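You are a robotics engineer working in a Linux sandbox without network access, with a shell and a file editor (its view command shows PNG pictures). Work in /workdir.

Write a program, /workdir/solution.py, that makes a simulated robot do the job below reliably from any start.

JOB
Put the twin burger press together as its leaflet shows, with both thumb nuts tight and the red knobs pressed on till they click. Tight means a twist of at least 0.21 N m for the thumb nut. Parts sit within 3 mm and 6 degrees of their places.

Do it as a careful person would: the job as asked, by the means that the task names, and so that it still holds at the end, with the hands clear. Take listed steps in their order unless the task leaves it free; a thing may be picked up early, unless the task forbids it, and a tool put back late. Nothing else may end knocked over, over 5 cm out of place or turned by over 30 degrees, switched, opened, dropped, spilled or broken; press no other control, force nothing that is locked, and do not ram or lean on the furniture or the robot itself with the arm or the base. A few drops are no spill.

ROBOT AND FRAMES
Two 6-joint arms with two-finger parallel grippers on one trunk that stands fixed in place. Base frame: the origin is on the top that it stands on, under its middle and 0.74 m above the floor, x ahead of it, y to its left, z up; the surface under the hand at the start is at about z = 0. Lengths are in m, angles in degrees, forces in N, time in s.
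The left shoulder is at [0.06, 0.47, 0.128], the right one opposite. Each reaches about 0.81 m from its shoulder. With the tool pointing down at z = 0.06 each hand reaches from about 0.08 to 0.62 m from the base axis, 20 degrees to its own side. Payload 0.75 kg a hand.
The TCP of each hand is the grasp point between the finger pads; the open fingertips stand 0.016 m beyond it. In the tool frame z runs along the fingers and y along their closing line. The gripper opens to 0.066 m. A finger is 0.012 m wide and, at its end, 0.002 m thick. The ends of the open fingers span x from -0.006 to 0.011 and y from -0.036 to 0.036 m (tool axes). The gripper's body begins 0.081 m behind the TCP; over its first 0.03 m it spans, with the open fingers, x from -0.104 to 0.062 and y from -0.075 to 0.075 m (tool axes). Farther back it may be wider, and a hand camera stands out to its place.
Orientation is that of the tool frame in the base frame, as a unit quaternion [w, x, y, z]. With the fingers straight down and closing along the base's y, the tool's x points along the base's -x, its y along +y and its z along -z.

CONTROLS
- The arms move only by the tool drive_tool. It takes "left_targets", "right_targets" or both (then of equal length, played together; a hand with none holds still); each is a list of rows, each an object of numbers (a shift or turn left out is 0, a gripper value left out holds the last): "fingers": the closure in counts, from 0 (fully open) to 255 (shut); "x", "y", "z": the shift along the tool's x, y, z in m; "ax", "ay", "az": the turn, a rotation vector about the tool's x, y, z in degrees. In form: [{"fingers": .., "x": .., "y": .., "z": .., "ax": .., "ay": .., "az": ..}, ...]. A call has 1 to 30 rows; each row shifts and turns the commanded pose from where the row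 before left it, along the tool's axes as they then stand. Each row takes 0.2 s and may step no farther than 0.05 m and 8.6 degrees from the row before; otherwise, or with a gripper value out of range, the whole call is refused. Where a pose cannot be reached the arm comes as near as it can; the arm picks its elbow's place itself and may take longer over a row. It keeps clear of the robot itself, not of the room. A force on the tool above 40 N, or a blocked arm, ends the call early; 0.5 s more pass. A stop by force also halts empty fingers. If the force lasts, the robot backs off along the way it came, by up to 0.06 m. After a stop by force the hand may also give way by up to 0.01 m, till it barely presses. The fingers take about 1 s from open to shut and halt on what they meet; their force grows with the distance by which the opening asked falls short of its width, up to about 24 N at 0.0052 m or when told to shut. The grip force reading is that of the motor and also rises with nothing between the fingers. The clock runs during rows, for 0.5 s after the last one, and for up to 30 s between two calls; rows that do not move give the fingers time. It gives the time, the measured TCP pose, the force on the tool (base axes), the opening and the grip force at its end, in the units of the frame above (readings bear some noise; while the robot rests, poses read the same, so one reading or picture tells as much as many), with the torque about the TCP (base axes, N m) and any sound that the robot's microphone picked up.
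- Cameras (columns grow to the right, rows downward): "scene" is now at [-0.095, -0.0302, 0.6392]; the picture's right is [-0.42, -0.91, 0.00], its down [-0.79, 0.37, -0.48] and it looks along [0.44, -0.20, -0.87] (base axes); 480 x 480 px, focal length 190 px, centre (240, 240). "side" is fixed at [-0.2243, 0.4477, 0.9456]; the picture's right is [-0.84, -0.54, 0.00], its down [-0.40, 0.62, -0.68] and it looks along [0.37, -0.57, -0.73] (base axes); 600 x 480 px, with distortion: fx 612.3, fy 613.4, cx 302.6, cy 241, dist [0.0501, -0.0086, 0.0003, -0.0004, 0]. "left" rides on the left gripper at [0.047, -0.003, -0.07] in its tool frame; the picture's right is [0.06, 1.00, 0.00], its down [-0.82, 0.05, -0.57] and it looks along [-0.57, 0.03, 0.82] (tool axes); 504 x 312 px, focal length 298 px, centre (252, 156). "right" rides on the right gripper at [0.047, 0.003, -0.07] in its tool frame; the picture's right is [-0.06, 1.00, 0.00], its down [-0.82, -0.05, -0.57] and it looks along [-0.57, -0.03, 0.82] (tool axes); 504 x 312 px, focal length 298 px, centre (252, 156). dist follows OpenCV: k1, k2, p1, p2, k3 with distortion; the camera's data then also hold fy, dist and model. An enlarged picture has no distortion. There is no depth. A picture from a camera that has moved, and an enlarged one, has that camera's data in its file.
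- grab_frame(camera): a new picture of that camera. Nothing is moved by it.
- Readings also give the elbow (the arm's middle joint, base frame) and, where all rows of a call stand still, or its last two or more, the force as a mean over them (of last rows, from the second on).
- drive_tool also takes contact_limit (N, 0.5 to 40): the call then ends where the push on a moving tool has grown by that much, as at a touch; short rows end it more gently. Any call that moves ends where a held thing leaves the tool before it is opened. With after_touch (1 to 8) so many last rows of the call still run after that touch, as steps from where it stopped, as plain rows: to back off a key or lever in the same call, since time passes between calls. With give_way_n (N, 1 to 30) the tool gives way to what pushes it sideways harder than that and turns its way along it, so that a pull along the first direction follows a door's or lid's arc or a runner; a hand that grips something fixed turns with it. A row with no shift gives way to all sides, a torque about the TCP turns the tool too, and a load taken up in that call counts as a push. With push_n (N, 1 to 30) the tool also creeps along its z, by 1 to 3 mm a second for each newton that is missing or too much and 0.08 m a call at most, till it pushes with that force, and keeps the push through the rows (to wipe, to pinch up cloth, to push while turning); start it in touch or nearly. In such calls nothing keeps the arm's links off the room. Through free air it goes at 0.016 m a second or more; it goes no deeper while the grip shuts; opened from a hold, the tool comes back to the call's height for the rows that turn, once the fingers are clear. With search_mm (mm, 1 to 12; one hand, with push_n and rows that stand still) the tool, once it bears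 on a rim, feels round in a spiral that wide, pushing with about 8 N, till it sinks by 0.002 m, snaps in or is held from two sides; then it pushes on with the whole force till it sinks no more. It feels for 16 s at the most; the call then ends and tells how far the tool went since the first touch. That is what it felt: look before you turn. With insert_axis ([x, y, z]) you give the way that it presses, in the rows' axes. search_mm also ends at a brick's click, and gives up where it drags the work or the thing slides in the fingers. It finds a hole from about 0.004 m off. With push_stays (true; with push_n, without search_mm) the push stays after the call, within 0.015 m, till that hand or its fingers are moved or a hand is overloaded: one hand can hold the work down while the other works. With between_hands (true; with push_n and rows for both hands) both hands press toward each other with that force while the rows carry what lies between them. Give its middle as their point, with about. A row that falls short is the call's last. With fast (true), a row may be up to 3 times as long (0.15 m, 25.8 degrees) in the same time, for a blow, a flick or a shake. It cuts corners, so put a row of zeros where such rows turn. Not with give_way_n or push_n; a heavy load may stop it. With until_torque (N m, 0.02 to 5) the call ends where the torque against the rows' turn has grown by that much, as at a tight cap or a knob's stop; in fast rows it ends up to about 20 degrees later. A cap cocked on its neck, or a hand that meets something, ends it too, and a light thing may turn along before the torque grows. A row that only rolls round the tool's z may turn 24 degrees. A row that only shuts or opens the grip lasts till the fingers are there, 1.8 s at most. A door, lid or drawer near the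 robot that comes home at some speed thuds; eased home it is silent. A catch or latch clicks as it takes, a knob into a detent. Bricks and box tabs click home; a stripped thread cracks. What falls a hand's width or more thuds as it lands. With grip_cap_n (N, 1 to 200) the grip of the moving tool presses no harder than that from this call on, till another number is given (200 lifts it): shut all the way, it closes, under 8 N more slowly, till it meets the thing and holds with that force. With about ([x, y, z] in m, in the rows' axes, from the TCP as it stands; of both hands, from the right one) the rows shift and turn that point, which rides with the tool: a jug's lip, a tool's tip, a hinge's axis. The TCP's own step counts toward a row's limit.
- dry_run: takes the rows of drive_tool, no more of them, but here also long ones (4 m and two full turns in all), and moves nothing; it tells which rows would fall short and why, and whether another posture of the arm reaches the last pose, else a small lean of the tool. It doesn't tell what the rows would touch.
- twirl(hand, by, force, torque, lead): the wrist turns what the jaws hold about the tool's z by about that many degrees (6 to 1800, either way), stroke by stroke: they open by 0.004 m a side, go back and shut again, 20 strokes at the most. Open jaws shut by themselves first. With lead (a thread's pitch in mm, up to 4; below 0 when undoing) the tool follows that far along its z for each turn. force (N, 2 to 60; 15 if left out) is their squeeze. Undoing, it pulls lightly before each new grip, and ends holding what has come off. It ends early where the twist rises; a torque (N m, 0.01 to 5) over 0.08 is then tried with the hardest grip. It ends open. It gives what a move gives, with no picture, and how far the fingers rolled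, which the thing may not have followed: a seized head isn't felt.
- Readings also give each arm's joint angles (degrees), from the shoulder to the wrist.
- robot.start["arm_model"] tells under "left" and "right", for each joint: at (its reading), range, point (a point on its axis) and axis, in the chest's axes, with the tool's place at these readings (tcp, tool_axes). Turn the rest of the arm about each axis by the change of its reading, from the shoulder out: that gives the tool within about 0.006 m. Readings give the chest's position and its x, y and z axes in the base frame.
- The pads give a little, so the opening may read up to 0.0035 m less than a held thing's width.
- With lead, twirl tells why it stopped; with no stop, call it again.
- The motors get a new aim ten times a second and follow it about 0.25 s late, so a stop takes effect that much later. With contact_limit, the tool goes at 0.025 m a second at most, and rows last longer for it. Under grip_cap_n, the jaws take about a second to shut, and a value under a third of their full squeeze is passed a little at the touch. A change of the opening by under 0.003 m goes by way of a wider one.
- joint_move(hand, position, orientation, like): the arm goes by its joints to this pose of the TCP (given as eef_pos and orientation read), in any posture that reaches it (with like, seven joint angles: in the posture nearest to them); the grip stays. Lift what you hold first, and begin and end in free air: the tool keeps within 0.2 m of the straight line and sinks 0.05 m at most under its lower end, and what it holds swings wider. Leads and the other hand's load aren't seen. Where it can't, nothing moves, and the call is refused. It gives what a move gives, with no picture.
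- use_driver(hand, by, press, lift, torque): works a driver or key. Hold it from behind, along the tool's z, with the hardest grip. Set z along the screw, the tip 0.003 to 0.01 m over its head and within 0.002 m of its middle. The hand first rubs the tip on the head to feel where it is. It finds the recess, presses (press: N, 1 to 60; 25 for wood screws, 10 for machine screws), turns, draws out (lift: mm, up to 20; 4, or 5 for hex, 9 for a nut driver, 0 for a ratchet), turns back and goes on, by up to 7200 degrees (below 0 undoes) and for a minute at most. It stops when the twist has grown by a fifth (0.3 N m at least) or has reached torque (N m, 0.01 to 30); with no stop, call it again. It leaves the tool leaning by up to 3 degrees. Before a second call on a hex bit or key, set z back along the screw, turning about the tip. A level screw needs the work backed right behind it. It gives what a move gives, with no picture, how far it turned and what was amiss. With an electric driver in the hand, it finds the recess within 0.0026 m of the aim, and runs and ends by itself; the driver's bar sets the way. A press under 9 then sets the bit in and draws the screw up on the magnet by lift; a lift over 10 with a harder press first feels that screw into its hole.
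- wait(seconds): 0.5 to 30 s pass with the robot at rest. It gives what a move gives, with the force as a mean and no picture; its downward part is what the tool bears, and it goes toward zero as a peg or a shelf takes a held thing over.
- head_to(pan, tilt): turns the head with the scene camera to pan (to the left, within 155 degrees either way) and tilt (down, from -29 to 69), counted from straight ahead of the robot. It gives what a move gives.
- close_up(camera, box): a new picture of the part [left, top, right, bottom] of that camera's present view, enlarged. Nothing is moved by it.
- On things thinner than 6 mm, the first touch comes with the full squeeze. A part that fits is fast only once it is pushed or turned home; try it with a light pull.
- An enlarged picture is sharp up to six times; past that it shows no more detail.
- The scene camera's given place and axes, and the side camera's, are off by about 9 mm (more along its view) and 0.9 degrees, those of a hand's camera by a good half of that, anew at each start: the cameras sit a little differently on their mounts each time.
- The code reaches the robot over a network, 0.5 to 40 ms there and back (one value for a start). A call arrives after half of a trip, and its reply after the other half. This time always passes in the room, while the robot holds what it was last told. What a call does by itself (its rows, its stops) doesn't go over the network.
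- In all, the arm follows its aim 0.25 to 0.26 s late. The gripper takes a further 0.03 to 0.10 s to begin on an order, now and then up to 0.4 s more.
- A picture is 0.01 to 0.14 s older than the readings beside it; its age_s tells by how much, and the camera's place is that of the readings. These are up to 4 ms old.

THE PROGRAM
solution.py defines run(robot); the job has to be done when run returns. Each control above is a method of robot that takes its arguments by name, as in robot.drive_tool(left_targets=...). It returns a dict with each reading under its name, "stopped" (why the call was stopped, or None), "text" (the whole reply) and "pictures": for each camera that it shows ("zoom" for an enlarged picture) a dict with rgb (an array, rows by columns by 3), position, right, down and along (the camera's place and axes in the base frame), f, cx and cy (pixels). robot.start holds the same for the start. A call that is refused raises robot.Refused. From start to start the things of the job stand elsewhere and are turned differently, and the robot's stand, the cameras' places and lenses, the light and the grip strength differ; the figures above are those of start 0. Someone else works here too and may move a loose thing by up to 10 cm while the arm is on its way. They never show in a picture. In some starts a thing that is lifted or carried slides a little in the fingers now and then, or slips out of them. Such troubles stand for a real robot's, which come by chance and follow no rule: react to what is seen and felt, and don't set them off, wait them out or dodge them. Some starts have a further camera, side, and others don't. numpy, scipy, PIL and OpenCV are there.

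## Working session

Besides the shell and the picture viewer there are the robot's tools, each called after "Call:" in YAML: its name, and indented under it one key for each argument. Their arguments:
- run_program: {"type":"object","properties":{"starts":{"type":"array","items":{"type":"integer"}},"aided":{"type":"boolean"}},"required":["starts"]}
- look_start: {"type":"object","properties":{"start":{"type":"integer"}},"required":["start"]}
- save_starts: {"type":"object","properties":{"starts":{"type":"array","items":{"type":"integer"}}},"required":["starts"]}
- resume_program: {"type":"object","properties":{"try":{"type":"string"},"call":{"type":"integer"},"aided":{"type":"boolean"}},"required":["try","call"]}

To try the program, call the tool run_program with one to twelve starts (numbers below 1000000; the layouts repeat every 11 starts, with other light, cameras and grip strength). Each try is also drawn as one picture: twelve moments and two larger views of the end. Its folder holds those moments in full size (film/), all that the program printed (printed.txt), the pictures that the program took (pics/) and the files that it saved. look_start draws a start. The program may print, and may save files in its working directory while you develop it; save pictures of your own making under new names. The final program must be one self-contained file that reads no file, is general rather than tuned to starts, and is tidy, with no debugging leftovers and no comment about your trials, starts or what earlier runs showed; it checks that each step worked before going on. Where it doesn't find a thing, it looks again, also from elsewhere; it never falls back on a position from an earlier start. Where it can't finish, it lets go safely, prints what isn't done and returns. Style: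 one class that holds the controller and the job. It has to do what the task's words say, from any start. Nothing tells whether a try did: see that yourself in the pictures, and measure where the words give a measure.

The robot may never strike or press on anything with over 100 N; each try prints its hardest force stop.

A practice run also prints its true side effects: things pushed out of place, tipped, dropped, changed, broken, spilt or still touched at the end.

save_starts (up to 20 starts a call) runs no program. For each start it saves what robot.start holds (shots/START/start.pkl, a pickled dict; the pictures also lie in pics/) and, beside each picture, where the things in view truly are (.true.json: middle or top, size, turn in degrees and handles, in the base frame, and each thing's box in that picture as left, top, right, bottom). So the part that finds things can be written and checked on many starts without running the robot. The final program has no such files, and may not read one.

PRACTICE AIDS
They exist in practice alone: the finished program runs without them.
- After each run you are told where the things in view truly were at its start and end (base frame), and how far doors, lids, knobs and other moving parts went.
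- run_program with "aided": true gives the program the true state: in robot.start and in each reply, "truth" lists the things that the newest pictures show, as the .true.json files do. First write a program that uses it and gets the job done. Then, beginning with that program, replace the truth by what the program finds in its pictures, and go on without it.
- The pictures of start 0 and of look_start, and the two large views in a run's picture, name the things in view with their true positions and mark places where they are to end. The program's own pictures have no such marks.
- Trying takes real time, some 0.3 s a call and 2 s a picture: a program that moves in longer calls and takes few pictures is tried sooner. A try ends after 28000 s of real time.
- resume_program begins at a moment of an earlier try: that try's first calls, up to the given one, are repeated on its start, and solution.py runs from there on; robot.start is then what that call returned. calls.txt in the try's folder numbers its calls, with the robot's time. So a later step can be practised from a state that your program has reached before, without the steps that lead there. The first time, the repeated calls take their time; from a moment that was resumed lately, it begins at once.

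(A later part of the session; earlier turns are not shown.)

```bash
cd /workdir && cat src/c_find.py src/d_move.py
```

```text
    # ---- finding things on the table ----

    def table_view(self, pictures):
        """Pictures from one viewpoint laid onto the map, and how much each cell shows of each colour."""
        colours, covered = np.ones(GRID.shape, np.float32), np.zeros(GRID.shape[:2], bool)
        for picture in sorted(pictures, key=lambda picture: picture.focal):
            camera = self.camera(picture)[0]
            pixels = self.project(picture, camera, GRID)
            inside = sample(self.open_view(picture), pixels) == 2
            colours[inside] = sample(cv2.GaussianBlur(picture.rgb, (0, 0), 0.8), pixels)[inside]
            covered |= inside
        r, g, b = np.log(colours + 6).transpose(2, 0, 1)
        tones = np.stack([r - g, g - b, g])
        wooden = covered & WORK_AREA & (g > 4)
        if wooden.any():
            wooden &= abs(r - b - np.percentile((r - b)[wooden], 80, method="lower")) < 0.22
            tones -= np.median(tones[:, wooden], 1)[:, None, None]
        warmth, yellow, light = tones
        warmth = np.where(colours[..., 0] > 248, np.maximum(warmth, 0.55 * yellow), warmth)
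        hue, grey = warmth - 0.55 * yellow, -1.27 * warmth - 2.34 * yellow

        def ramp(values, low, high):
            return (np.clip((values - low) / (high - low), 0, 1) * covered).astype(np.float32)

        plain = ramp(abs(hue), 0.3, 0.15)
        return SimpleNamespace(
            eye=camera[:3, 3], covered=covered, light=light, red=ramp(hue, 0.3, 0.6), green=ramp(-hue, 0.08, 0.18),
            pale=plain * ramp(grey, 0.2, 0.65) * ramp(light, -0.6, -0.4), dark=plain * ramp(light, -0.45, -0.65),
            wood=plain * ramp(abs(grey), 0.65, 0.4) * ramp(light, -1.1, -0.8))

    @staticmethod
    def sightings(view, kind):
        """Poses at which the view shows a face of this kind with table around it, the likeliest first."""
        colour, height, size = FACES[kind]
        growth = view.eye[2] / (view.eye[2] - height * MM)
        span = np.arange(-(half := int((np.max(size) + 20) * MM * growth / CELL)), half + 1) * CELL / growth / MM
        x, y = np.meshgrid(span, span, indexing="ij")
        best, yaws, table = np.zeros((3, *view.covered.shape), np.float32)
        for yaw in np.arange(0, np.pi, 4 * DEG) if np.ndim(size) else [0]:
            if np.ndim(size):
                along, across = x * np.cos(yaw) + y * np.sin(yaw), y * np.cos(yaw) - x * np.sin(yaw)
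                gap = np.maximum(abs(along) - size[0], abs(across) - size[1])
            else:
                gap = abs(np.hypot(x, y) - size) - 3 if kind == "ring" else np.hypot(x, y) - size
            face, margin = ((cells / cells.sum()).astype(np.float32) for cells in (gap < -1.2, abs(gap - 7) < 4))
            score = cv2.filter2D(getattr(view, colour), -1, face - margin, borderType=cv2.BORDER_CONSTANT)
            better = score > best
            best[better], yaws[better] = score[better], yaw
            table[better] = cv2.filter2D(view.wood, -1, margin)[better]
        peaks = (best == cv2.dilate(best, np.ones((21, 21)))) & (table > 0.3) & WORK_AREA
        peaks &= best > (0.25 if kind in ("ring", "base") else 0.42)
        peaks &= cv2.blur(np.float32(view.covered), (int(1.2 * half),) * 2) > 0.9
        if kind in ("disc", "plunger"):
            detail = cv2.blur(abs(cv2.Laplacian(cv2.GaussianBlur(view.light, (0, 0), 1), -1)), (20, 20))
            peaks &= (detail > 0.006) == (kind == "plunger")
        peaks = sorted(map(tuple, np.argwhere(peaks)), key=lambda peak: -best[peak])[:6]
        return [pose((view.eye + (GRID[peak] - view.eye) / growth) * [1, 1, 0], yaws[peak] * EZ) for peak in peaks]

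    def missing(self):
        return [thing for thing in [self.base] + self.parts if thing.pose is None]

    def find(self, pictures):
        """Seeks the missing things anywhere on the table in these pictures; True if none is left."""
        view, sightings = self.table_view(pictures), {}
        for thing in self.missing():
            if thing.kind not in sightings:
                sightings[thing.kind] = self.sightings(view, thing.kind)
            while thing.pose is None and sightings[thing.kind]:
                frame = sightings[thing.kind].pop(0)
                if thing.last_seen is not None and frame[:3, 0] @ thing.last_seen[:3, 0] < 0:
                    frame = frame @ pose(turn=np.pi * EZ)
                cell = tuple(((frame[:3, 3] - GRID[0, 0]) / CELL)[:2].astype(int))
                foreign = thing.last_seen is not None and self.clutter is not None and self.clutter[cell]
                if foreign or self.distance_to_things(frame[:3, 3] + 5 * MM * EZ) < 10 * MM:
                    continue
                for shift in (0, 15, -15, 30, -30, 45, -45) if thing.kind == "bridge" else (0,):
                    self.put(thing, None, frame @ pose(shift * MM * EX), LYING)
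                    if self.fit(pictures, thing, 8 * MM, CERTAIN[thing.kind]):
                        break
                    thing.pose = None
        return not self.missing()

    def unexplained(self, pictures, part):
        """How much each cell of the map shows a blot of a part's colour and size that no known thing explains."""
        view, colour = self.table_view(pictures), FACES[part.kind][0]
        shade = getattr(view, colour) * (self.distance_to_wall(GRID) > 0.025) * WORK_AREA
        for thing in self.known():
            if thing is not part and (colour == FACES[thing.kind][0] or (colour == "pale" and thing is self.base)):
                shade[self.covered_by(thing, view.eye, 4 * MM)] = 0
        size = part.shape.tubes[0, 1] / CELL
        return cv2.GaussianBlur(shade, (0, 0), 0.45 * size) - cv2.GaussianBlur(shade, (0, 0), 1.4 * size), view.eye

    def blots(self, pictures, part):
        """The spots at which a part may have come to rest, the likeliest first."""
        score, eye = self.unexplained(pictures, part)
        peaks = (score == cv2.dilate(score, np.ones((25, 25)))) & (score > 0.2) & WORK_AREA
        spots = []
        for cell in GRID[peaks][np.argsort(-score[peaks])]:
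            ray = cell + np.arange(0.11, 0.01, -0.002)[:, None] * (eye - cell) / eye[2]
            borne = self.distance_to_things(ray - 0.014 * EZ) < 0.003
            spots.append(ray[borne.argmax() if borne.any() else -1])
        return [spot for spot in spots if self.distance_to_room(spot[None])[0] > 0.005]

    @staticmethod
    def behind(image, eye, points):
        """What an image on the map shows in the cells that these points hide from the eye."""
        shadows = eye + (points - eye) * eye[2] / (eye[2] - points[..., 2:])
        cells = np.moveaxis((shadows - GRID[0, 0])[..., :2], -1, 0) / CELL
        return ndimage.map_coordinates(image, cells, order=0, mode="nearest")

    def covered_by(self, thing, eye, margin):
        """The cells of the map that a thing hides from this eye."""
        frame = self.where(thing)
        cells = np.linalg.norm(GRID - frame[:3, 3], axis=-1) < 0.25
        cells[cells] = self.blocked(thing.shape, apply(inverse(frame), GRID[cells]), apply(inverse(frame), eye), margin)
        return cells

    def table_unchanged(self):
        """Forgets the things in whose place the head now sees bare table; True if there is none.

        The rings mirror the table and are left to the hand camera.
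        """
        view = self.table_view(self.head_pictures(1, 1))
        gone = [thing for thing in self.known() if thing.carrier is None and thing.kind != "ring"
                and (view.wood - getattr(view, FACES[thing.kind][0]))[self.covered_by(thing, view.eye, 0)].mean() > 0.6]
        for thing in gone:
            self.forget(thing)
        return not gone

    def zoom(self, camera, picture, pixels, margin):
        """An enlarged picture round these pixels, with a margin given in pixels."""
        middle, half = (pixels.max(0) + pixels.min(0)) / 2, np.ptp(pixels, axis=0) / 2 + margin
        half = picture.size / 2 * np.clip((2 * half / picture.size).max(), 0.25, 1)
        middle = np.clip(middle, half, picture.size - half)
        reply = self.call("close_up", camera=camera, box=np.r_[middle - half, middle + half].tolist())
        return self.develop(reply["pictures"]["zoom"], camera == "right")

    def head_pictures(self, rows=2, columns=3):
        """The work area seen from the head, in enlarged tiles."""
        xs, ys = np.linspace(-0.05, 0.6, rows + 1), np.linspace(-0.66, 0.22, columns + 1)
        tiles = [list(itertools.product(xs[i:i + 2], ys[j:j + 2], [0])) for i, j in np.ndindex(rows, columns)]
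        overview = self.first_survey[0]
        return [self.zoom("scene", overview, self.project(overview, self.camera(overview)[0], tile), 3) for tile in tiles]

    def hand_pictures(self, *things):
        """A picture from the hand, and enlarged ones of those of the things that are small in it."""
        moved = abs(self.posture() - self.seen_from)
        self.covariance[JOINTS, JOINTS] += np.diag((0.004 * moved + 0.002 * moved[:3].max() + 0.03 * DEG) ** 2)
        self.seen_from = self.posture()
        pictures = [self.develop(self.call("grab_frame", camera="right")["pictures"]["right"], True)]
        for thing in things:
            pixels = self.outline(pictures[0], thing, self.open_view(pictures[0])).pixels
            if len(pixels) and (np.ptp(pixels, axis=0) < 0.6 * pictures[0].size).all():
                pictures.append(self.zoom("right", pictures[0], pixels, 20))
        return pictures

    def map_room(self, margin=0.):
        """From the survey: the wall beside the table, and the distance to whatever else stands on it."""
        view = self.table_view(self.first_survey)
        x, y, rows = GRID[..., 0], GRID[..., 1], abs(MAP_X - 0.4) < 0.22
        steps = ndimage.gaussian_filter(view.wood, (8, 2), order=(0, 1)) * (abs(SHOULDER[1] - y - 0.15) < 0.1)
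        slope, table_edge = stats.theilslopes(MAP_Y[steps[rows].argmax(1)], MAP_X[rows], method="joint")[:2]
        self.wall = pose((table_edge - 0.015 + margin) * EY, slope * EZ)
        if self.clutter is None:
            self.clutter = view.covered & (view.wood < 0.3) & (x > 0.08) & (self.distance_to_wall(GRID) > 0.035)
            self.clutter &= np.hypot(x - SHOULDER[0], y - SHOULDER[1]) > 0.17
        for thing in self.known():
            if thing.carrier is None:
                self.clutter &= ~self.covered_by(thing, view.eye, 10 * MM)
        clutter = ndimage.binary_opening(self.clutter, iterations=3)
        clutter = ndimage.binary_fill_holes(np.pad(clutter, ((0, 1), (0, 0)), constant_values=True))[:-1]
        patches, _ = ndimage.label(clutter)
        leaflets = clutter & (np.bincount(patches.ravel())[patches] * CELL ** 2 > 0.008) & (x > 0.42)
        ceiling = np.where(leaflets, 0.012 + 2.1 * CELL * np.cumsum(leaflets, 0), 1)[::4, ::4]
        floor, filled, layers = GRID[::4, ::4], clutter[::4, ::4], []
        for height in np.arange(0, 0.36, VOXEL):
            filled = filled & self.behind(clutter, view.eye, floor + height * EZ)
            layers.append(filled & (height < np.minimum(ceiling, 0.275)))
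        self.room = (ndimage.distance_transform_edt(~np.dstack(layers)) - 0.5) * VOXEL

    # ---- keeping clear ----

    def distance_to_things(self, points, ignore=()):
        nearest = np.ones(np.shape(points)[:-1])
        for thing in self.known():
            if thing.carrier == "hand" or any(thing is other for other in ignore):
                continue
            x, y, z = np.moveaxis(apply(inverse(self.where(thing)), points), -1, 0)
            gaps = [(np.hypot(x - middle, y) - radius, abs(z - (low + high) / 2) - (high - low) / 2)
                    for middle, radius, _, low, high in thing.shape.tubes]
            if thing.shape.slab is not None:
                half_x, half_y, height = thing.shape.slab
                gaps.append((np.maximum(abs(x) - half_x, abs(y) - half_y), abs(z - height / 2) - height / 2))
            for side, up in gaps:
                nearest = np.minimum(nearest, np.hypot(np.maximum(side, 0), np.maximum(up, 0))
                                     + np.minimum(np.maximum(side, up), 0))
        return nearest

    def distance_to_wall(self, points):
        return apply(inverse(self.wall), points)[..., 1]

    def distance_to_room(self, points):
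        nearest = self.distance_to_wall(points)
        if self.room is not None:
            cells = np.moveaxis((points - GRID[0, 0]) / VOXEL, -1, 0)
            nearest = np.minimum(nearest, ndimage.map_coordinates(self.room, cells, order=1, mode="nearest"))
        for x, y, radius, height in COLUMNS:
            side = np.hypot(points[..., 0] - x, points[..., 1] - y) - radius
            nearest = np.minimum(nearest, np.maximum(side, points[..., 2] - height))
        return nearest

    @staticmethod
    def envelope(opening, load):
        """Balls that enclose the hand and its load, and the room that is comfortable for each."""
        balls = [(FINGER_BALLS * MM + [0, opening / 2, 0, 0]) * [1, side, 1, 1] for side in (1, -1)] + [HAND_BALLS * MM]
        comfort = [0.008 if z > -5 else 0.014 for z in FINGER_BALLS[:, 2]] * 2 + [0.022] * len(HAND_BALLS)
        if load is not None:
            balls.append(np.pad(apply(load.pose, load.shape.hull), ((0, 0), (0, 1))))
            comfort += [0.02] * len(load.shape.hull)
        return np.vstack(balls), comfort

    def clearance(self, postures, opening, ignore=(), load=None):
        """The room that the arm has in each of a stack of postures, as a share of what is comfortable."""
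        frames, (balls, comfort) = chain(postures), self.envelope(opening, load)
        points = apply(frames[6], balls[:, :3])
        gaps = np.minimum(self.distance_to_things(points, ignore), self.distance_to_room(points)) - balls[:, 3]
        floor = np.where(balls[:, 3] > 0.005, points[..., 2] - balls[:, 3], 1)
        back = (self.distance_to_wall(apply(frames[1], ELBOW_BALLS[:, :3])) - ELBOW_BALLS[:, 3]).min(-1)
        bounds = np.minimum(postures - LIMITS[0], LIMITS[1] - postures).min(-1) / (3 * DEG)
        return np.minimum.reduce([(np.minimum(gaps, floor) / comfort).min(-1), back / 0.012, bounds])

    def choose(self, tools, costs, opening, retreat, ignore=(), load=None):
        """The cheapest of these tool poses that the arm has room for, also when backed off by the retreats.

        A pose that the robot refuses makes those like it dearer.
        """
        tools = np.array(tools)
        ways = np.repeat(tools[:, None], 4, 1)
        ways[..., :3, 3] += np.linspace(0, 1, 4)[:, None] * np.reshape(retreat, (-1, 1, 3))
        room = self.clearance(solve_arm(ways), opening, ignore, load).min(1)
        costs = np.where(room > -0.15, costs + 12 * (1 - room.clip(None, 1)) ** 2, np.inf)
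        marks = tools[:, :3] @ np.array([[0, 0, -0.2, 1], [0.025, 0, -0.1, 1]]).T
        for _ in range(min(30, np.isfinite(costs).sum())):
            index = costs.argmin()
            if self.reachable(ways[index, [3, 0]]):
                return tools[index]
            costs += 2 * np.exp(-((marks - marks[index]) ** 2).sum((1, 2)) / 0.04 ** 2)
            costs[index] = np.inf
        return None

    def reachable(self, tools):
        """Whether the robot's own guard lets the arm into these poses, and a little beyond the last."""
        beyond = [pose(0.006 * side - 0.003 * EZ) @ tools[-1] for side in (EX, EY, -EX, -EY)]
        here, postures = self.posture(), solve_arm(np.array([*tools, *beyond])) - self.errors[JOINTS]
        way = chain(np.vstack([np.linspace(here, postures[0], 5)[1:], postures[1:]]))[-1]
        return "fall short" not in self.call("dry_run", right_targets=self.rows(self.aim, way))["text"]

    # ---- moving ----

    @staticmethod
    def rows(start, tools):
        steps = inverse(np.concatenate([[start], tools[:-1]])) @ tools
        return [dict(zip(("x", "y", "z", "ax", "ay", "az"), np.r_[step[:3, 3], turn_of(step) / DEG].tolist()))
                for step in steps]

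    def drive(self, rows, **options):
        """Plays rows on the right arm; a call that is cut short is a setback."""
        reply = self.call("drive_tool", right_targets=rows, **options)
        if reply["stopped"] or "out of reach" in reply["text"] or options:
            self.restart_aim()
        if reply["stopped"]:
            raise RuntimeError(f"the arm stopped: {reply['stopped']}")

    def restart_aim(self):
        self.aim, self.sense, self.lag = self.tool_reading(), np.zeros(6), np.zeros(6)

    def follow(self, postures):
        """Leads the joints through these true postures, each ahead by its friction."""
        postures, aims = np.array(postures) - self.errors[JOINTS], [self.aim]
        for step, posture in zip(np.diff(postures, axis=0, prepend=[self.posture()]), postures):
            self.sense = np.where(abs(step) > 0.02 * DEG, np.sign(step), self.sense)
            aim = chain(posture + self.lag + FRICTION * self.sense)[-1]
            change = inverse(aims[-1]) @ aim
            count = max(np.linalg.norm(change[:3, 3]) / 0.048, np.linalg.norm(turn_of(change)) / (8.4 * DEG))
            aims.extend(blend(aims[-1], aim, int(count) + 1))
        rows, self.aim = self.rows(self.aim, np.array(aims[1:])) + [STILL] * 2, aims[-1]
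        for first in range(0, len(rows), 30):
            self.drive(rows[first:first + 30])
        self.lag = np.clip(solve_arm(self.aim) - self.posture() - FRICTION * self.sense, -3 * DEG, 3 * DEG)
        if abs(self.posture() - postures[-1]).max() > 7 * DEG:
            self.restart_aim()
            raise RuntimeError("the arm did not get where it was sent")

    def relax(self):
        """Stops leading the joints, so that the tool stays where it is even when it is shaken."""
        self.sense = np.zeros(6)
        self.follow([self.posture() + self.errors[JOINTS]])

    def slide(self, tool, step=0.008):
        """Moves the tool straight to a pose, easing in and out."""
        here = self.where("hand")
        change = inverse(here) @ tool
        count = int(max(np.linalg.norm(change[:3, 3]) / step, np.linalg.norm(turn_of(change)) / (4 * DEG))) + 1
        self.follow(solve_arm(blend(here, tool, 2 * count)[[*range(0, 2 * count, 2), -1]]))

    def lift_to(self, tool):
        """Slides to a pose, and again if the tool stays well below it."""
        for _ in range(3):
            self.slide(tool)
            if (tool - self.where("hand"))[2, 3] < 5 * MM:
                break

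    def rise(self, height):
        self.lift_to(pose(height * EZ) @ self.where("hand"))

    def back_off(self, height=0.):
        """Lifts the fingertips to this height, and on till the hand and its load are clear of all things."""
        hand, (balls, _) = self.where("hand"), self.envelope(self.opening(), self.held())
        lifts = np.arange(0.01, 0.15, 0.005)
        points = apply(hand, balls[:, :3]) + lifts[:, None, None] * EZ
        close = (self.distance_to_things(points) - balls[:, 3]).min(1) < 0.02
        self.rise(max(lifts[close].max(initial=lifts[0]), height - apply(hand, PINCH)[2]))

    def pressing(self):
        return self.reading.get("right_mean force", self.reading["right_contact_force"])[2] > TOUCH

    def creep(self, tool, step, up=EZ):
        """Lowers the tool to a pose in short steps, aiming afresh at each, till it is there or bears on something.

        Returns the way that is left.
        """
        gap = (self.where("hand") - tool)[:3, 3] @ up
        for _ in range(int(gap / step) + 5):
            if gap < 0.7 * MM:
                break
            stride = min(gap, step)
            self.slide(pose((gap - stride) * up) @ tool, 0.0025)
            before, gap = gap, (self.where("hand") - tool)[:3, 3] @ up
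            if self.pressing() and before - gap < 0.5 * stride:
                break
        return gap

    def way_to(self, tool):
        """The postures of the shortest way to a pose that clears everything, and the least room on that way."""
        ends = np.array([self.where("hand"), tool])
        outward = unit((ends[:, :3, 3] - SHOULDER) * [1, 1, 0])
        ways, radial = [], (0, 0.08, -0.08)
        for rise, off_wall, *shifts in itertools.product((0, 0.03, 0.06, 0.1, 0.15), (0, 0.06), radial, radial):
            vias = ends.copy()
            vias[:, :3, 3] += outward * np.array(shifts)[:, None] + off_wall * EY
            vias[:, 2, 3] = np.maximum(ends[:, 2, 3], ends[:, 2, 3].mean() + rise if rise else 0)
            ways.append(solve_arm(np.array([ends[0], *vias, ends[1]])))
        ways = np.array(ways)
        legs = np.linspace(ways[:, :-1], ways[:, 1:], 12, axis=2)
        room = self.clearance(legs, self.opening(), load=self.held()).clip(None, 1.5)
        lengths = np.linalg.norm(np.diff(chain(legs)[-1][..., :3, 3], axis=2), axis=-1).sum(2)
        lengths += 0.05 * abs(np.diff(ways[..., 5]))
        crowding = np.maximum(1.5 - room, 0) ** 2 + 30 * np.maximum(0.4 - room, 0) + 200 * np.maximum(-room, 0)
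        best = (lengths * (1 + 6 * crowding.mean(2))).sum(1).argmin()
        return ways[best], room[best].min() - min(room[best, 0, 0], 0)

    def travel(self, tool, least_room=-np.inf):
        """Moves to a pose with whatever the hand holds, unless the way has too little room; tells whether it did."""
        way, room = self.way_to(tool)
        if room < least_room:
            return False
        spans = np.maximum(np.linalg.norm(np.diff(chain(way)[-1][:, :3, 3], axis=0), axis=1) / 0.028,
                           abs(np.diff(way, axis=0)).max(1) / (7 * DEG)) + 1e-6
        marks = np.r_[0, np.cumsum(spans)]
        shares = np.linspace(0, 1, int(marks[-1] * 1.3) + 4)[1:]
        shares = marks[-1] * (shares - 0.1 * np.sin(2 * np.pi * shares))
        self.follow(np.column_stack([np.interp(shares, marks, joint) for joint in way.T]))
        return True

    def trim(self, tool, local, tolerance, lever=0.):
        """Brings the tool's point local over where this pose has it, with the joints that have least friction.

        With a lever, the turn about the upright counts as much as it shifts a point that far out.
        """
        light = [0, 4, 5] if lever else [0, 4]
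        for _ in range(7):
            here, slopes = self.hand()
            point = apply(here, local)
            miss = np.r_[(apply(tool, local) - point)[:2], lever * turn_of(tool @ inverse(here))[2]]
            if np.linalg.norm(miss) < tolerance:
                break
            shifts = slopes[:3, light] + np.cross(slopes[3:, light].T, point).T
            change = np.zeros(6)
            change[light] = 0.8 * np.linalg.lstsq(np.vstack([shifts[:2], lever * slopes[5, light]]), miss, rcond=1e-2)[0]
            change[abs(change) < 0.035 * DEG] = 0
            self.follow([self.posture() + self.errors[JOINTS] + change])

    def roll(self, angle, **options):
        """Turns the wrist alone; gives the twist that then holds against it, or None if that stopped it."""
        count = int(abs(angle) / (23 * DEG)) + 1
        self.aim, self.sense[5] = self.aim @ pose(turn=angle * EZ), np.sign(angle)
        rows = [{"az": angle / DEG / count}] * count + [STILL] * 2
        if self.call("drive_tool", right_targets=rows, **options)["stopped"]:
            return self.restart_aim()
        return -np.sign(angle) * self.tool_reading()[:3, 2] @ self.reading["right_ft_torque"]

    def grip(self, opening):
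        self.drive([{"fingers": int(np.clip(255 * (1 - opening / OPEN), 0, 255))}, STILL])

    def opening(self):
        return self.reading["right_grip_width"]
```

```bash
cd /workdir && sed -n 1,330p src/e_job.py
```

```text
    # ---- looking round ----

    def clear_left_arm(self):
        left = self.tool_reading("left")
        if left[1, 3] < 0.4:
            aside = pose([0.3 - left[0, 3], 0.47 - left[1, 3], max(0.26 - left[2, 3], 0)]) @ left
            self.call("drive_tool", left_targets=self.rows(left, blend(left, aside, 24)))

    def park(self):
        self.travel(pointing([0.34, -0.44, 0.27], 0))

    def viewpoint(self, spot, distance, turn=0., lean=0.):
        """A clear pose, near this turn and lean, from which the hand camera sees the spot between the fingers."""
        options = list(itertools.product(np.arange(-180, 180, 20) * DEG, np.arange(-30, 31, 10) * DEG, (0, 0.05)))
        yaw = heading(spot - SHOULDER) + turn
        tools = [pointing(spot, yaw + round_by, tip, [0.025 - 0.3 * (distance + more), 0, distance + more])
                 for round_by, tip, more in options]
        costs = np.array([abs(round_by) + 3 * abs(tip - lean) + 10 * more for round_by, tip, more in options])
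        return self.choose(tools, costs, OPEN, [0, 0, -0.01], load=self.held())

    def look_at(self, spot, distance, turn=0., lean=0.):
        """Takes the hand camera to a viewpoint; False if there is none."""
        tool = self.viewpoint(spot, distance, turn, lean)
        return tool is not None and self.travel(tool, least_room=0.2)

    def views(self):
        """Pictures of the table: from the head, then from the hand as it passes over it."""
        yield self.head_pictures()
        hints = [thing.last_seen[:3, 3] * [1, 1, 0] for thing in self.missing() if thing.last_seen is not None]
        spots = [np.array([x, y, 0]) for y in (-0.52, -0.28, -0.04) for x in (0.2, 0.42)] + [np.array([0.06, -0.24, 0])]
        for turn, spot in itertools.product((0, np.pi / 2), hints + spots):
            if self.look_at(spot, 0.24, turn):
                yield self.hand_pictures()

    def examine(self, part, spot):
        """Looks at a spot from several sides and fits a round part to what lies there, whichever way up."""
        points = spot + 2 * MM * (np.indices((45, 45, 45)).reshape(3, -1).T - 22)
        points, pictures = points[points[:, 2] > 0], []
        around = spot + 1.2 * HANDLING[part.kind].height * MM * np.array([EX, EY, -EX, -EY])
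        votes = -5 * np.linalg.norm(points - spot, axis=1)
        for turn in np.array([0, 110, -110]) * DEG:
            if self.look_at(spot, 0.13, turn):
                picture = self.hand_pictures()[0]
                votes += self.behind(*self.unexplained([picture], part), points)
                pictures.append(self.zoom("right", picture, self.project(picture, self.camera(picture)[0], around), 45))
        if pictures and (part.kind == "ring" or votes.max() > 0.2 * len(pictures)):
            middle = part.shape.tubes[0, 3:].mean() * EZ
            frames = [pose(points[votes.argmax()], yaw * EZ) @ pose(turn=tilt * EY) @ pose(-middle)
                      for yaw, tilt in ATTITUDES if tilt < 100 * DEG or part.kind not in ("ring", "disc")]
            share, frame = self.try_poses(pictures, part, frames, FALLEN)
            if share > 0.68:
                self.lay(part, frame)

    def lay(self, part, frame):
        """Believes a loose part to lie at this pose, or flat on the table if that is nearly the same."""
        if frame[2, 2] > np.cos(25 * DEG) and frame[2, 3] < 5 * MM:
            self.put(part, None, pose(frame[:3, 3] * [1, 1, 0], heading(frame[:3, 0]) * EZ), LYING)
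        else:
            self.put(part, None, frame, SLID)

    def search(self):
        """Finds whatever is missing or has been moved. What was lost may have fallen over, or onto the press."""
        self.park()
        self.table_unchanged()
        views, examined = self.views(), []
        while self.missing() and (pictures := next(views, None)):
            lost = [part for part in self.parts
                    if part.pose is None and part.last_seen is not None and part.kind != "bridge"]
            self.find(pictures)
            for part in lost:
                if part.pose is not None and part.kind in ("nut", "knob"):
                    self.examine(part, self.where(part)[:3, 3] + 0.012 * EZ)
                for spot in self.blots(pictures, part)[:3] if part.pose is None else []:
                    if part.pose is None and all(np.linalg.norm(spot - other) > 0.012 for other in examined):
                        examined.append(spot)
                        self.examine(part, spot)
        self.map_room()
        if self.base.pose is None:
            raise RuntimeError("the base is nowhere to be seen")

    def survey(self):
        """Gets both arms out of the head's view and finds the parts."""
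        self.clear_left_arm()
        self.park()
        self.call("head_to", pan=-30, tilt=54)
        self.first_survey = [self.develop(self.call("grab_frame", camera="scene")["pictures"]["scene"], False)]
        self.first_survey += self.head_pictures()
        self.find(self.first_survey)
        self.map_room(0.025)

    def calibrate(self):
        """Learns the errors of the arm and the hand camera from the fingers and from views of the base."""
        pictures = []
        for opening in 0.024, OPEN:
            self.grip(opening)
            pictures.append(self.zoom("right", self.hand_pictures()[0], np.array([[120, 40], [385, 195]]), 0))
        if not self.fit(pictures, self.fingers, 0.02, 0.45):
            raise RuntimeError("the hand camera does not show the fingers")
        spot, pictures = self.where(self.base)[:3, 3] + 0.03 * EZ, []
        for turn, lean in (-140, 0), (-70, 15), (0, -15), (0, 20), (70, -10), (140, 0):
            if self.look_at(spot, 0.19, turn * DEG, lean * DEG):
                pictures += self.hand_pictures()
                pictures.append(self.zoom("right", pictures[-1], np.array([[115, 0], [390, 170]]), 0))
        doubt = self.covariance.copy()
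        if not self.fit(pictures[::2], self.base, 0.05, 0.6):
            self.forget(self.base)
            raise RuntimeError("the hand camera does not show the base")
        self.covariance += 0.05 * doubt
        self.fit(pictures, self.base, 0.011)
        self.clutter = None
        self.map_room()

    # ---- taking a part and putting it down ----

    @staticmethod
    def gape(part, spare=18):
        return min(OPEN, (HANDLING[part.kind].width + spare) * MM)

    @staticmethod
    def slant(held):
        """The lean that the hand has when a part that it holds in this pose is upright."""
        return np.arctan2(-held[..., 0, 2], -held[..., 2, 2])

    @staticmethod
    def leans_too_far(part, lean, slack):
        low, high = HANDLING[part.kind].leans
        return (lean / DEG < low - slack) | (lean / DEG > high + slack)

    def overhang(self, part, tool):
        """How far a part reaches back between the fingers of a tool in this pose, from their tips."""
        x, _, z = apply(inverse(tool) @ self.where(part), part.shape.hull).T
        return TIP - z[abs(x) < 0.04].min(initial=TIP)

    def grasp_for(self, part):
        """The best pose in which to take a part: across its axis, and as nearly from its top as may be."""
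        frame = self.where(part)
        radial = heading(frame[:3, 3] - SHOULDER)
        yaws = radial + np.arange(-170, 171, 10) * DEG
        if part.kind == "bridge" or abs(frame[2, 2]) < 0.97:
            yaws = heading(frame[:3, 0 if part.kind == "bridge" else 2]) + np.array([0, np.pi])
        options = np.array(list(itertools.product(yaws, np.arange(-48, 49, 6) * DEG)))
        for grip in (HANDLING[part.kind].grip, *HIGH_GRIPS * (part.kind == "plunger")):
            middle = np.maximum(apply(frame, (grip + 5) * MM * EZ), [-1, -1, 0.0075])
            tools = np.array([pointing(middle + 0.003 * abs(np.sin(lean)) * EZ, yaw, lean, PINCH - 0.005 * EZ)
                              for yaw, lean in options])
            slants = self.slant(inverse(tools) @ frame)
            costs = 0.15 * abs(wrap(options[:, 0] - radial)) + 3 * abs(slants) + 2 * self.leans_too_far(part, slants, 1)
            retreats = [-tool[:3, 2] * (self.overhang(part, tool) + 0.055) for tool in tools]
            tool = self.choose(tools, costs, self.gape(part), retreats, [part])
            if tool is not None:
                return tool
        raise RuntimeError(f"there is no way to take the {part.kind}")

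    def sight(self, part, tool, *doubts):
        """Looks at a part and returns the tool pose, shifted by as much as the part has."""
        before, pinch = self.where(part), apply(tool, PINCH)
        standing = before[2, 2] > 0.999 and before[2, 3] < 3 * MM
        if not self.follow_up(self.hand_pictures(part), part, *doubts, *([LYING] if standing else [SLID, ASKEW])):
            self.forget(part)
            raise RuntimeError(f"the {part.kind} is not where it was")
        change = self.where(part) @ inverse(before)
        return (change if part.kind == "bridge" else pose(apply(change, pinch) - pinch)) @ tool

    def reach_for(self, part):
        """Brings the open fingers round a part, looking at it on the way."""
        self.grip(OPEN)
        for _ in range(3):
            planned = self.grasp_for(part)
            self.travel(planned @ pose(-(self.overhang(part, planned) + 0.055) * EZ))
            tool = self.sight(part, planned)
            if not self.table_unchanged():
                raise RuntimeError("something has been moved")
            if np.linalg.norm((tool - planned)[:3, 3]) < 0.009:
                break
        overhang = self.overhang(part, tool)
        above = pose(-(overhang + 0.01) * EZ)
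        self.slide(tool @ above)
        tool = self.sight(part, tool, NUDGED)
        self.grip(self.gape(part))
        self.creep(tool @ above @ pose(0.005 * EZ), 0.006, -tool[:3, 2])
        self.trim(tool @ above, TIP * EZ, 1 * MM, 0.03 * (part.kind == "bridge"))
        if self.creep(tool, np.clip(overhang / 3, 0.005, 0.01), -tool[:3, 2]) > 2.5 * MM:
            raise RuntimeError(f"the fingers met something at the {part.kind}")

    def close_on(self, part):
        frame, width = self.where(part), HANDLING[part.kind].width
        self.grip(0)
        if not (PIN_WIDTH if part.kind == "plunger" else width) - 4.2 < self.opening() / MM < width + 1.8:
            self.forget(part)
            raise RuntimeError(f"the fingers missed the {part.kind}")
        self.put(part, "hand", frame, (2, 1, 2, 2))
        part.pose[1, 3] = 0

    def draw_out(self, part):
        """Draws the held part away from the arm's foot, under whose rim it would catch when lifted."""
        outline = apply(self.where(part), part.shape.hull)
        overlap = FOOT_RADIUS * MM - np.linalg.norm((outline - SHOULDER)[:, :2], axis=1).min()
        if overlap > 0:
            outward = heading(outline.mean(0) - SHOULDER)
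            ways = [apply(pose(turn=(outward + turn) * EZ), overlap / np.cos(turn) * EX) + 0.005 * EZ
                    for turn in np.array([0, 25, -25, 50, -50]) * DEG]
            way = max(ways, key=lambda way: min(self.distance_to_things(outline + way).min(), 0.01))
            self.slide(pose(way) @ self.where("hand"), 0.004)

    def take(self, part):
        self.reach_for(part)
        self.close_on(part)
        self.draw_out(part)
        self.lift_to(self.where("hand") @ pose(-0.03 * EZ))
        self.watch(part)

    def track(self, pictures, part):
        """Measures how the hand holds a part, even if it has slid or swung; tells whether it could."""
        if self.follow_up(pictures, part, STEADY, SLID) or self.follow_up(pictures, part, ASKEW):
            return True
        pivot = self.where("hand") @ pose(PINCH)
        frames = [pose(-drop * EZ) @ pivot @ pose(turn=swing * DEG * EY) @ inverse(pivot) @ self.where(part)
                  for drop in (0, 0.01, 0.02, 0.03, 0.04) for swing in range(-60, 61, 20)]
        share, frame = self.try_poses(pictures, part, frames, ASKEW)
        if share > 0.65:
            self.put(part, "hand", frame, SLID)
        return share > 0.65 and self.follow_up(pictures, part, STEADY)

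    def watch(self, part, *others):
        """Makes sure of the held part; gives pictures that show the others too."""
        pictures = self.hand_pictures(part, *others)
        if self.opening() < 3 * MM:
            raise RuntimeError(f"the {part.kind} has slipped out")
        if not self.track(pictures, part):
            raise RuntimeError(f"the {part.kind} has shifted in the fingers")
        return pictures

    def held_badly(self, part, slack):
        """Whether the part sits in the fingers so that they cannot bring it to its place."""
        grip, tips = HANDLING[part.kind].grip, apply(inverse(part.pose), PINCH)[2] / MM
        misplaced = {"ring": tips < 0.6 * grip, "disc": tips < 0.6 * grip, "plunger": tips > ROD_END - 5}
        return misplaced.get(part.kind) or self.leans_too_far(part, self.slant(part.pose), slack)

    def tool_for(self, part, frame):
        """The tool pose that puts the held part at this pose, turned about its axis as little as may be."""
        spin = heading((inverse(frame) @ self.where(part))[:3, 0])
        if part.kind == "bridge":
            spin = np.pi * np.round(spin / np.pi)
        return frame @ pose(turn=spin * EZ) @ inverse(part.pose)

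    def release_for(self, part, frame, rise):
        """The best tool pose in which to set the held part at this pose, coming down from rise above it."""
        spins = np.array([0, np.pi]) if part.kind == "bridge" else np.arange(0, 360, 10) * DEG
        tools = np.array([frame @ pose(turn=spin * EZ) @ inverse(part.pose) for spin in spins])
        inward = unit((self.where(self.base)[:3, 3] - frame[:3, 3]) * [1, 1, 0]) * (part.kind != "bridge")
        costs = 0.2 * abs(solve_arm(tools)[:, 5]) + 0.6 * tools[:, :3, 0] @ inward
        return self.choose(tools, costs, self.gape(part, 12), rise * EZ)

    def let_go(self, part, carrier):
        frame = self.where(part)
        self.relax()
        self.grip(self.gape(part, HANDLING[part.kind].slack))
        self.put(part, carrier, frame, (1, 1, 1, 1))

    def free_spots(self):
        """The most open places on the table near the hand."""
        spots = np.array([FOOT_PLACE + radius * np.array([np.cos(angle), np.sin(angle), 0]) + 0.01 * EZ
                          for radius in np.arange(0.26, 0.5, 0.025) for angle in np.arange(-10, 96, 5) * DEG])
        free = np.minimum(self.distance_to_things(spots), self.distance_to_room(spots))
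        costs = 2 * np.linalg.norm(spots - self.where("hand")[:3, 3], axis=1) - 30 * free.clip(None, 0.08)
        return [(spots[index], costs[index]) for index in np.argsort(costs)[:16]]

    @staticmethod
    def grounded(part, tool):
        """The tool pose, shifted up or down till the held part or the fingertips are on the table."""
        tips = apply(tool, FINGER[1:3] * MM) - MM * EZ
        return pose(-np.vstack([apply(tool @ part.pose, part.shape.hull), tips])[:, 2].min() * EZ) @ tool

    def set_aside(self, part):
        """Sets the held part down on a free spot, as nearly upright as the hand can bring it."""
        slant = self.slant(part.pose)
        leans = {np.clip(slant, -most, most) for most in np.arange(24, 61, 6) * DEG}
        options = list(itertools.product(self.free_spots(), np.arange(0, 360, 30) * DEG, leans))
        tools = np.array([self.grounded(part, pointing(spot, yaw, lean, PINCH)) for (spot, _), yaw, lean in options])
        costs = np.array([cost + 6 * abs(slant - lean) for (_, cost), _, lean in options])
        turns = abs(solve_arm(tools) - self.posture())[:, 5]
        tool = self.choose(tools, costs + 0.1 * turns, self.gape(part, 12), 0.04 * EZ, load=part)
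        if tool is None:
            raise RuntimeError(f"there is no room to set the {part.kind} down")
        self.travel(pose(0.025 * EZ) @ tool)
        self.track(self.hand_pictures(part), part)
        self.creep(self.grounded(part, tool), 0.006)
        frame = self.grounded(part, self.where("hand")) @ part.pose
        self.let_go(part, None)
        self.back_off()
        self.lay(part, frame)
        if frame[2, 2] < np.cos(12 * DEG):
            self.forget(part)
            self.grip(OPEN)
            self.examine(part, apply(frame, part.shape.tubes[0, 3:].mean() * EZ))

    def take_well(self, part):
        """Takes a part, and sets it down and takes it again till it is held upright and firmly."""
        for _ in range(4):
            if part.pose is None:
                raise RuntimeError(f"the {part.kind} is not where it was set down")
            if part.carrier != "hand":
                self.take(part)
            if not self.held_badly(part, 4):
                return
            self.set_aside(part)
        raise RuntimeError(f"the fingers get no good hold of the {part.kind}")

    # ---- putting the press together ----

    def place_of(self, kind, side, height=None):
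        """The pose of a part at its place, or over it with its underside at this height in mm."""
        handling = HANDLING[kind]
        height = handling.rest if height is None else height
        return self.where(self.base) @ pose(np.array([handling.pitch * side, 0, height]) * MM)

    def miss(self, part, frame):
        """How far the part is beside and above this pose, and how much it is tilted against it."""
        local = inverse(frame) @ self.where(part)
        beside = np.hypot(*local[:2, 3]) + (0.088 * abs(local[1, 0]) if part.kind == "bridge" else 0)
        return beside, local[2, 3], np.arccos(min(abs(local[2, 2]), 1))

    def in_place(self, part, side, height=None):
        """Whether the part is at its place, or on its way there and no higher than this."""
        if part.pose is None or self.base.pose is None:
            return False
        beside, above, tilt = self.miss(part, self.place_of(part.kind, side))
        slack = 0 if height is None else height - HANDLING[part.kind].rest
        return beside < 3 * MM and -3 < above / MM < slack + 2 and tilt < 5.5 * DEG
```

```bash
cd /workdir && sed -n 331,630p src/e_job.py
```

```text
    def on_pin(self, part, side):
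        """Whether a nut or a knob has passed over the end of its stud or pin."""
        beside, above, _ = self.miss(part, self.place_of(part.kind, side, HANDLING[part.kind].gates[0]))
        return part.kind in ("nut", "knob") and beside < 6 * MM and -16 * MM < above < -MM

    def mate_of(self, part, side):
        return self.fitted.get((HANDLING[part.kind].mate, side))

    def line_up(self, part, side):
        """Measures the held part, the base and the part that takes it."""
        mate = self.mate_of(part, side)
        pictures = self.watch(part, *[mate] * (mate is not None))
        if not self.follow_up(pictures, self.base, NUDGED, LYING) and self.samples_in_view(pictures, self.base) > 30:
            self.forget(self.base)
            raise RuntimeError("the base is not where it was")
        if mate is not None and not self.follow_up(pictures, mate, STEADY, SLID) and not self.in_place(mate, side):
            self.put(mate, self.base, self.place_of(mate.kind, side), SEATED)

    def over_place(self, part, side, height, centred=False):
        """The tool pose that holds the part at this height over the part that takes it, or over its place."""
        frame, mate = self.place_of(part.kind, side, height), self.mate_of(part, side)
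        if mate is not None and not centred:
            frame[:2, 3] = apply(self.where(mate), HANDLING[mate.kind].height * MM * EZ)[:2]
        return self.tool_for(part, frame)

    def lower_in(self, part, side, offset):
        """Lowers the held part into its place, aiming finely before each narrow fit; False where it catches."""
        handling = HANDLING[part.kind]
        for gate in handling.gates:
            if self.where(part)[2, 3] > gate * MM:
                tool = pose(offset) @ self.over_place(part, side, gate + 2)
                self.creep(tool, 0.005)
                self.trim(tool, part.pose[:3, 3], 0.55 * MM, 0.06 * (part.kind == "bridge"))
                tool = pose(offset) @ self.over_place(part, side, max(gate - 4, handling.depth))
                if self.creep(tool, 0.003) > 2 * MM:
                    return False
        self.creep(self.over_place(part, side, handling.depth, part.kind == "plunger"), 0.006)
        return True

    def insert(self, part, side):
        """Carries the held part over its place and puts it in; where it catches, lifts it and aims again."""
        handling = HANDLING[part.kind]
        hover = (max(handling.gates[0] + 35, 115) - handling.depth) * MM
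        tool = self.release_for(part, self.place_of(part.kind, side, handling.depth), hover)
        if tool is None:
            raise RuntimeError(f"there is no room to put the {part.kind} in")
        self.travel(pose(hover * EZ) @ tool)
        self.line_up(part, side)
        gate = handling.gates[0]
        for offset in 0.7 * MM * np.array([0 * EX, 0 * EX, EX, EY, -EX, -EY]):
            if self.held_badly(part, 6):
                raise RuntimeError(f"the {part.kind} has shifted in the fingers")
            self.lift_to(self.over_place(part, side, gate + 10))
            self.line_up(part, side)
            if not self.lower_in(part, side, offset) and part.kind == "knob" and self.press_on(search_mm=4):
                return
            self.line_up(part, side)
            if self.in_place(part, side, handling.depth):
                return
            gate = min((gate for gate in handling.gates if gate + 3 > self.where(part)[2, 3] / MM), default=gate)
        raise RuntimeError(f"the {part.kind} does not go in")

    def measure_press(self, *parts):
        """Measures the base by its own edges and those of its parts; gives pictures that show these parts well."""
        for step, part in self.fitted.items():
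            if self.in_place(part, step[1]):
                self.put(part, self.base, self.place_of(*step), SEATED)
        pictures = self.hand_pictures(*parts)
        self.follow_up(pictures, self.base, NUDGED, LYING)
        return pictures

    def check_on_press(self, part, side, *frames):
        """Measures a part that was left on the press, be it at its place or near one of these poses."""
        self.put(part, self.base, self.place_of(part.kind, side), SEATED)
        pictures = self.measure_press(part)
        return self.follow_up(pictures, part, STEADY, SLID) or self.guess(pictures, part, self.base, frames, SLID, 0.65)

    def reseat(self, ring, side):
        """Sets a ring that rides on the lip of its seat back in, lifting it so little that its filling stays."""
        self.reach_for(ring)
        self.close_on(ring)
        try:
            self.watch(ring)
            self.slide(self.over_place(ring, side, HANDLING["ring"].gates[0] + 2), 0.003)
            self.line_up(ring, side)
            self.lower_in(ring, side, 0 * EX)
        finally:
            self.let_go(ring, self.base)
        self.put(ring, self.base, self.place_of("ring", side), SEATED)
        self.rise(0.1)

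    def mend_rings(self):
        """Looks at the rings from the side, and reseats one that has been pushed up out of its seat."""
        rings = {side: self.fitted["ring", side] for side in (1, -1)}
        for _ in range(3):
            frame = self.where(self.base)
            spot = apply(frame, 0.04 * EZ)
            if self.look_at(spot, 0.13, wrap(heading(frame[:3, 1]) - heading(spot - SHOULDER), np.pi)):
                pictures = self.measure_press(*rings.values())
                for ring in rings.values():
                    self.follow_up(pictures, ring, STEADY, SLID)
            astray = [side for side, ring in rings.items() if not self.in_place(ring, side)]
            if not astray:
                return
            self.reseat(rings[astray[0]], astray[0])

    def stroke_for(self, tool):
        """The widest range of wrist angles through which the hand can turn in this pose."""
        postures = np.tile(solve_arm(tool), (31, 1))
        postures[:, 5] = np.linspace(-150, 150, 31) * DEG
        ranges, count = ndimage.label(self.clearance(postures, OPEN, self.known()) > 0.5)
        if not count:
            raise RuntimeError("there is no room to turn the nut")
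        return postures[ranges == np.bincount(ranges)[1:].argmax() + 1, 5][[0, -1]]

    def grip_nut(self, nut, side):
        """Measures a nut on its stud and takes hold of it right over its axis; gives its way left, in turns."""
        handling, pictures = HANDLING["nut"], self.hand_pictures(nut)
        self.follow_up(pictures, self.base, NUDGED, LYING)
        if not self.follow_up(pictures, nut, (0.3, 1, 0.5, 0), SLID) or not self.on_pin(nut, side):
            raise RuntimeError("the nut is not on its stud")
        height = self.miss(nut, self.place_of("nut", side, 0))[1] / MM
        tool = self.place_of("nut", side, height + handling.grip - 0.5) @ pointing(0, 0, 0, TIP * EZ)
        tool = tool @ pose(turn=heading((inverse(tool) @ self.where("hand"))[:3, 0]) * EZ)
        offset = inverse(tool) @ self.where("hand")
        if offset[2, 3] > 1.5 * MM or np.linalg.norm(turn_of(offset)) > 1.5 * DEG:
            self.lift_to(pose(0.003 * EZ) @ tool)
        self.creep(tool, 0.004)
        self.trim(tool, TIP * EZ, 0.55 * MM)
        self.grip(0)
        if abs(self.opening() / MM - handling.width + 1.2) > 3:
            raise RuntimeError("the fingers missed the nut")
        return (height - handling.rest) / THREAD

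    def snug(self, last):
        """Turns the held nut in ever smaller steps till it is tight (True) or the wrist is at its last angle."""
        twists = [0] * 8
        while self.posture()[5] < last:
            twist = self.roll(np.clip((TWIST - max(twists[-2:])) / 0.013, 3, 20) * DEG)
            twists.append(TWIST if twist is None else twist - DRAG)
            if any(np.mean(twists[-count:]) > TIGHT + JITTER / count for count in (1, 2, 4, 8)):
                return True
        return False

    def tighten(self, nut, side):
        """Runs a nut down its stud stroke by stroke, and tightens it. One that goes stiff early is turned back."""
        first, last = self.stroke_for(self.where("hand"))
        for _ in range(int(14 * 2 * np.pi / (last - first + 0.3))):
            self.roll(first - self.posture()[5])
            free = 2 * np.pi * (self.grip_nut(nut, side) - 1.3)
            if free > 0.5 and self.roll(min(free, last - first), until_torque=TWIST) is None:
                self.roll(first - self.posture()[5])
            tight = free < last - first and self.snug(last)
            self.grip(self.gape(nut, 12))
            if tight:
                return
        raise RuntimeError("the nut does not come tight")

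    def press_on(self, force=25, **options):
        """Presses the held knob down unless it has clicked already; tells whether it has clicked then."""
        if not self.clicked:
            self.call("drive_tool", right_targets=[STILL] * (4 if options else 12), push_n=force, **options)
            self.restart_aim()
        return self.clicked

    def fit_part(self, kind, side, part):
        """Does one step with this part, going on from wherever the part is now."""
        self.clicked = False
        if part.carrier != "hand" and (self.in_place(part, side) or self.on_pin(part, side)):
            self.put(part, self.base, self.where(part), SEATED)
            if kind != "nut" and self.in_place(part, side):
                return
            self.reach_for(part)
            if kind == "knob":
                self.close_on(part)
        else:
            self.take_well(part)
            self.insert(part, side)
        if part.carrier == "hand":
            if kind == "knob" and not self.press_on():
                self.press_on(30)
            self.let_go(part, self.base)
        if kind == "nut":
            self.tighten(part, side)
        frame = self.where(part)
        self.rise(self.overhang(part, self.where("hand")) + 0.03)
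        if not self.check_on_press(part, side, frame) or not self.in_place(part, side):
            raise RuntimeError(f"the {kind} does not sit at its place")

    def free_hand(self, height):
        """Gets the hand clear, if it is empty up to this height, and sets down what it holds."""
        self.drive([STILL] * 4)
        part = self.held()
        if part is not None:
            if self.opening() < 3 * MM:
                self.forget(part)
            elif not self.track(self.hand_pictures(part), part):
                self.rise(HANDLING[part.kind].height * MM / 2)
            elif self.in_place(part, 1) or self.in_place(part, -1):
                self.let_go(part, self.base)
        if self.held() is None:
            self.grip(self.opening() + 0.012)
            self.back_off(height)
            self.grip(OPEN)
        else:
            self.back_off()
            if self.base.pose is not None:
                self.set_aside(part)

    def recover(self, kind, side, part):
        """After a setback: frees the hand, and finds out where everything is."""
        self.free_hand(HANDLING[kind].height * MM + 0.02)
        if part is not None and part.pose is None and self.base.pose is not None:
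            self.seek_on_press(part, side)
        self.search()

    def seek_on_press(self, part, side):
        """Looks whether a part that was lost over its place has come to rest there."""
        handling = HANDLING[part.kind]
        place = self.place_of(part.kind, side)
        if part.last_seen is None or np.linalg.norm((part.last_seen - place)[:2, 3]) > (35 + handling.height) * MM:
            return
        frames = [self.place_of(part.kind, side, height) for height in (handling.rest, handling.depth, *handling.gates)]
        for turn in 0, np.pi / 2:
            if part.pose is None and self.look_at(place[:3, 3] + handling.height * MM * EZ, 0.08, turn):
                self.put(part, self.base, place, ASKEW)
                pictures = self.hand_pictures(part)
                if not self.guess(pictures, part, self.base, frames, SLID):
                    self.guess(pictures, part, self.base, frames, ASKEW)
        if part.pose is None and part.kind in ("ring", "disc", "plunger"):
            self.examine(part, self.place_of(part.kind, side, handling.gates[0] + 5)[:3, 3])

    def choose_part(self, kind, side):
        """The nearest loose part of this kind."""
        loose = [part for part in self.known() if part.kind == kind and part.carrier is None]
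        if not loose:
            raise RuntimeError(f"no {kind} is to be seen")
        return min(loose, key=lambda part: np.linalg.norm((self.where(part) - self.place_of(kind, side))[:3, 3]))

    def do_step(self, kind, side):
        """Fits one part, with several attempts."""
        part = None
        for attempt in range(9):
            try:
                if attempt:
                    self.recover(kind, side, part)
                needs_rings = (kind, side) in (("plunger", 1), ("bridge", 0)) or (attempt and kind in ("disc", "plunger"))
                if needs_rings and attempt < 4 and self.held() is None:
                    self.mend_rings()
                if part is None or part.carrier is None:
                    part = self.choose_part(kind, side)
                self.fit_part(kind, side, part)
                self.fitted[kind, side] = part
                return
            except (RuntimeError, self.robot.Refused) as setback:
                print(f"Setback with a {kind}: {setback}.")
        raise RuntimeError(f"the {kind} could not be fitted")

    def get_ready(self):
        self.survey()
        for attempt in range(3):
            try:
                if self.base.pose is None:
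                    self.search()
                self.calibrate()
                if self.missing():
                    self.search()
                return
            except RuntimeError as setback:
                print(f"Setback: {setback}.")
        raise RuntimeError("the robot could not find its bearings")

    def withdraw(self):
        """Puts down whatever the hand holds and takes the hand away."""
        try:
            self.free_hand(0.05)
            self.park()
        except (RuntimeError, self.robot.Refused) as setback:
            print(f"The hand could not withdraw: {setback}.")

    def assemble(self):
        try:
            self.get_ready()
            for kind, side in STEPS:
                self.do_step(kind, side)
        except (RuntimeError, self.robot.Refused) as setback:
            print(f"Giving up: {setback}.")
        self.withdraw()
        left = [kind for kind, side in STEPS if (kind, side) not in self.fitted]
        print(f"Not fitted: {', '.join(left)}." if left else "The press is put together.")


def run(robot):
    PressAssembler(robot).assemble()
```

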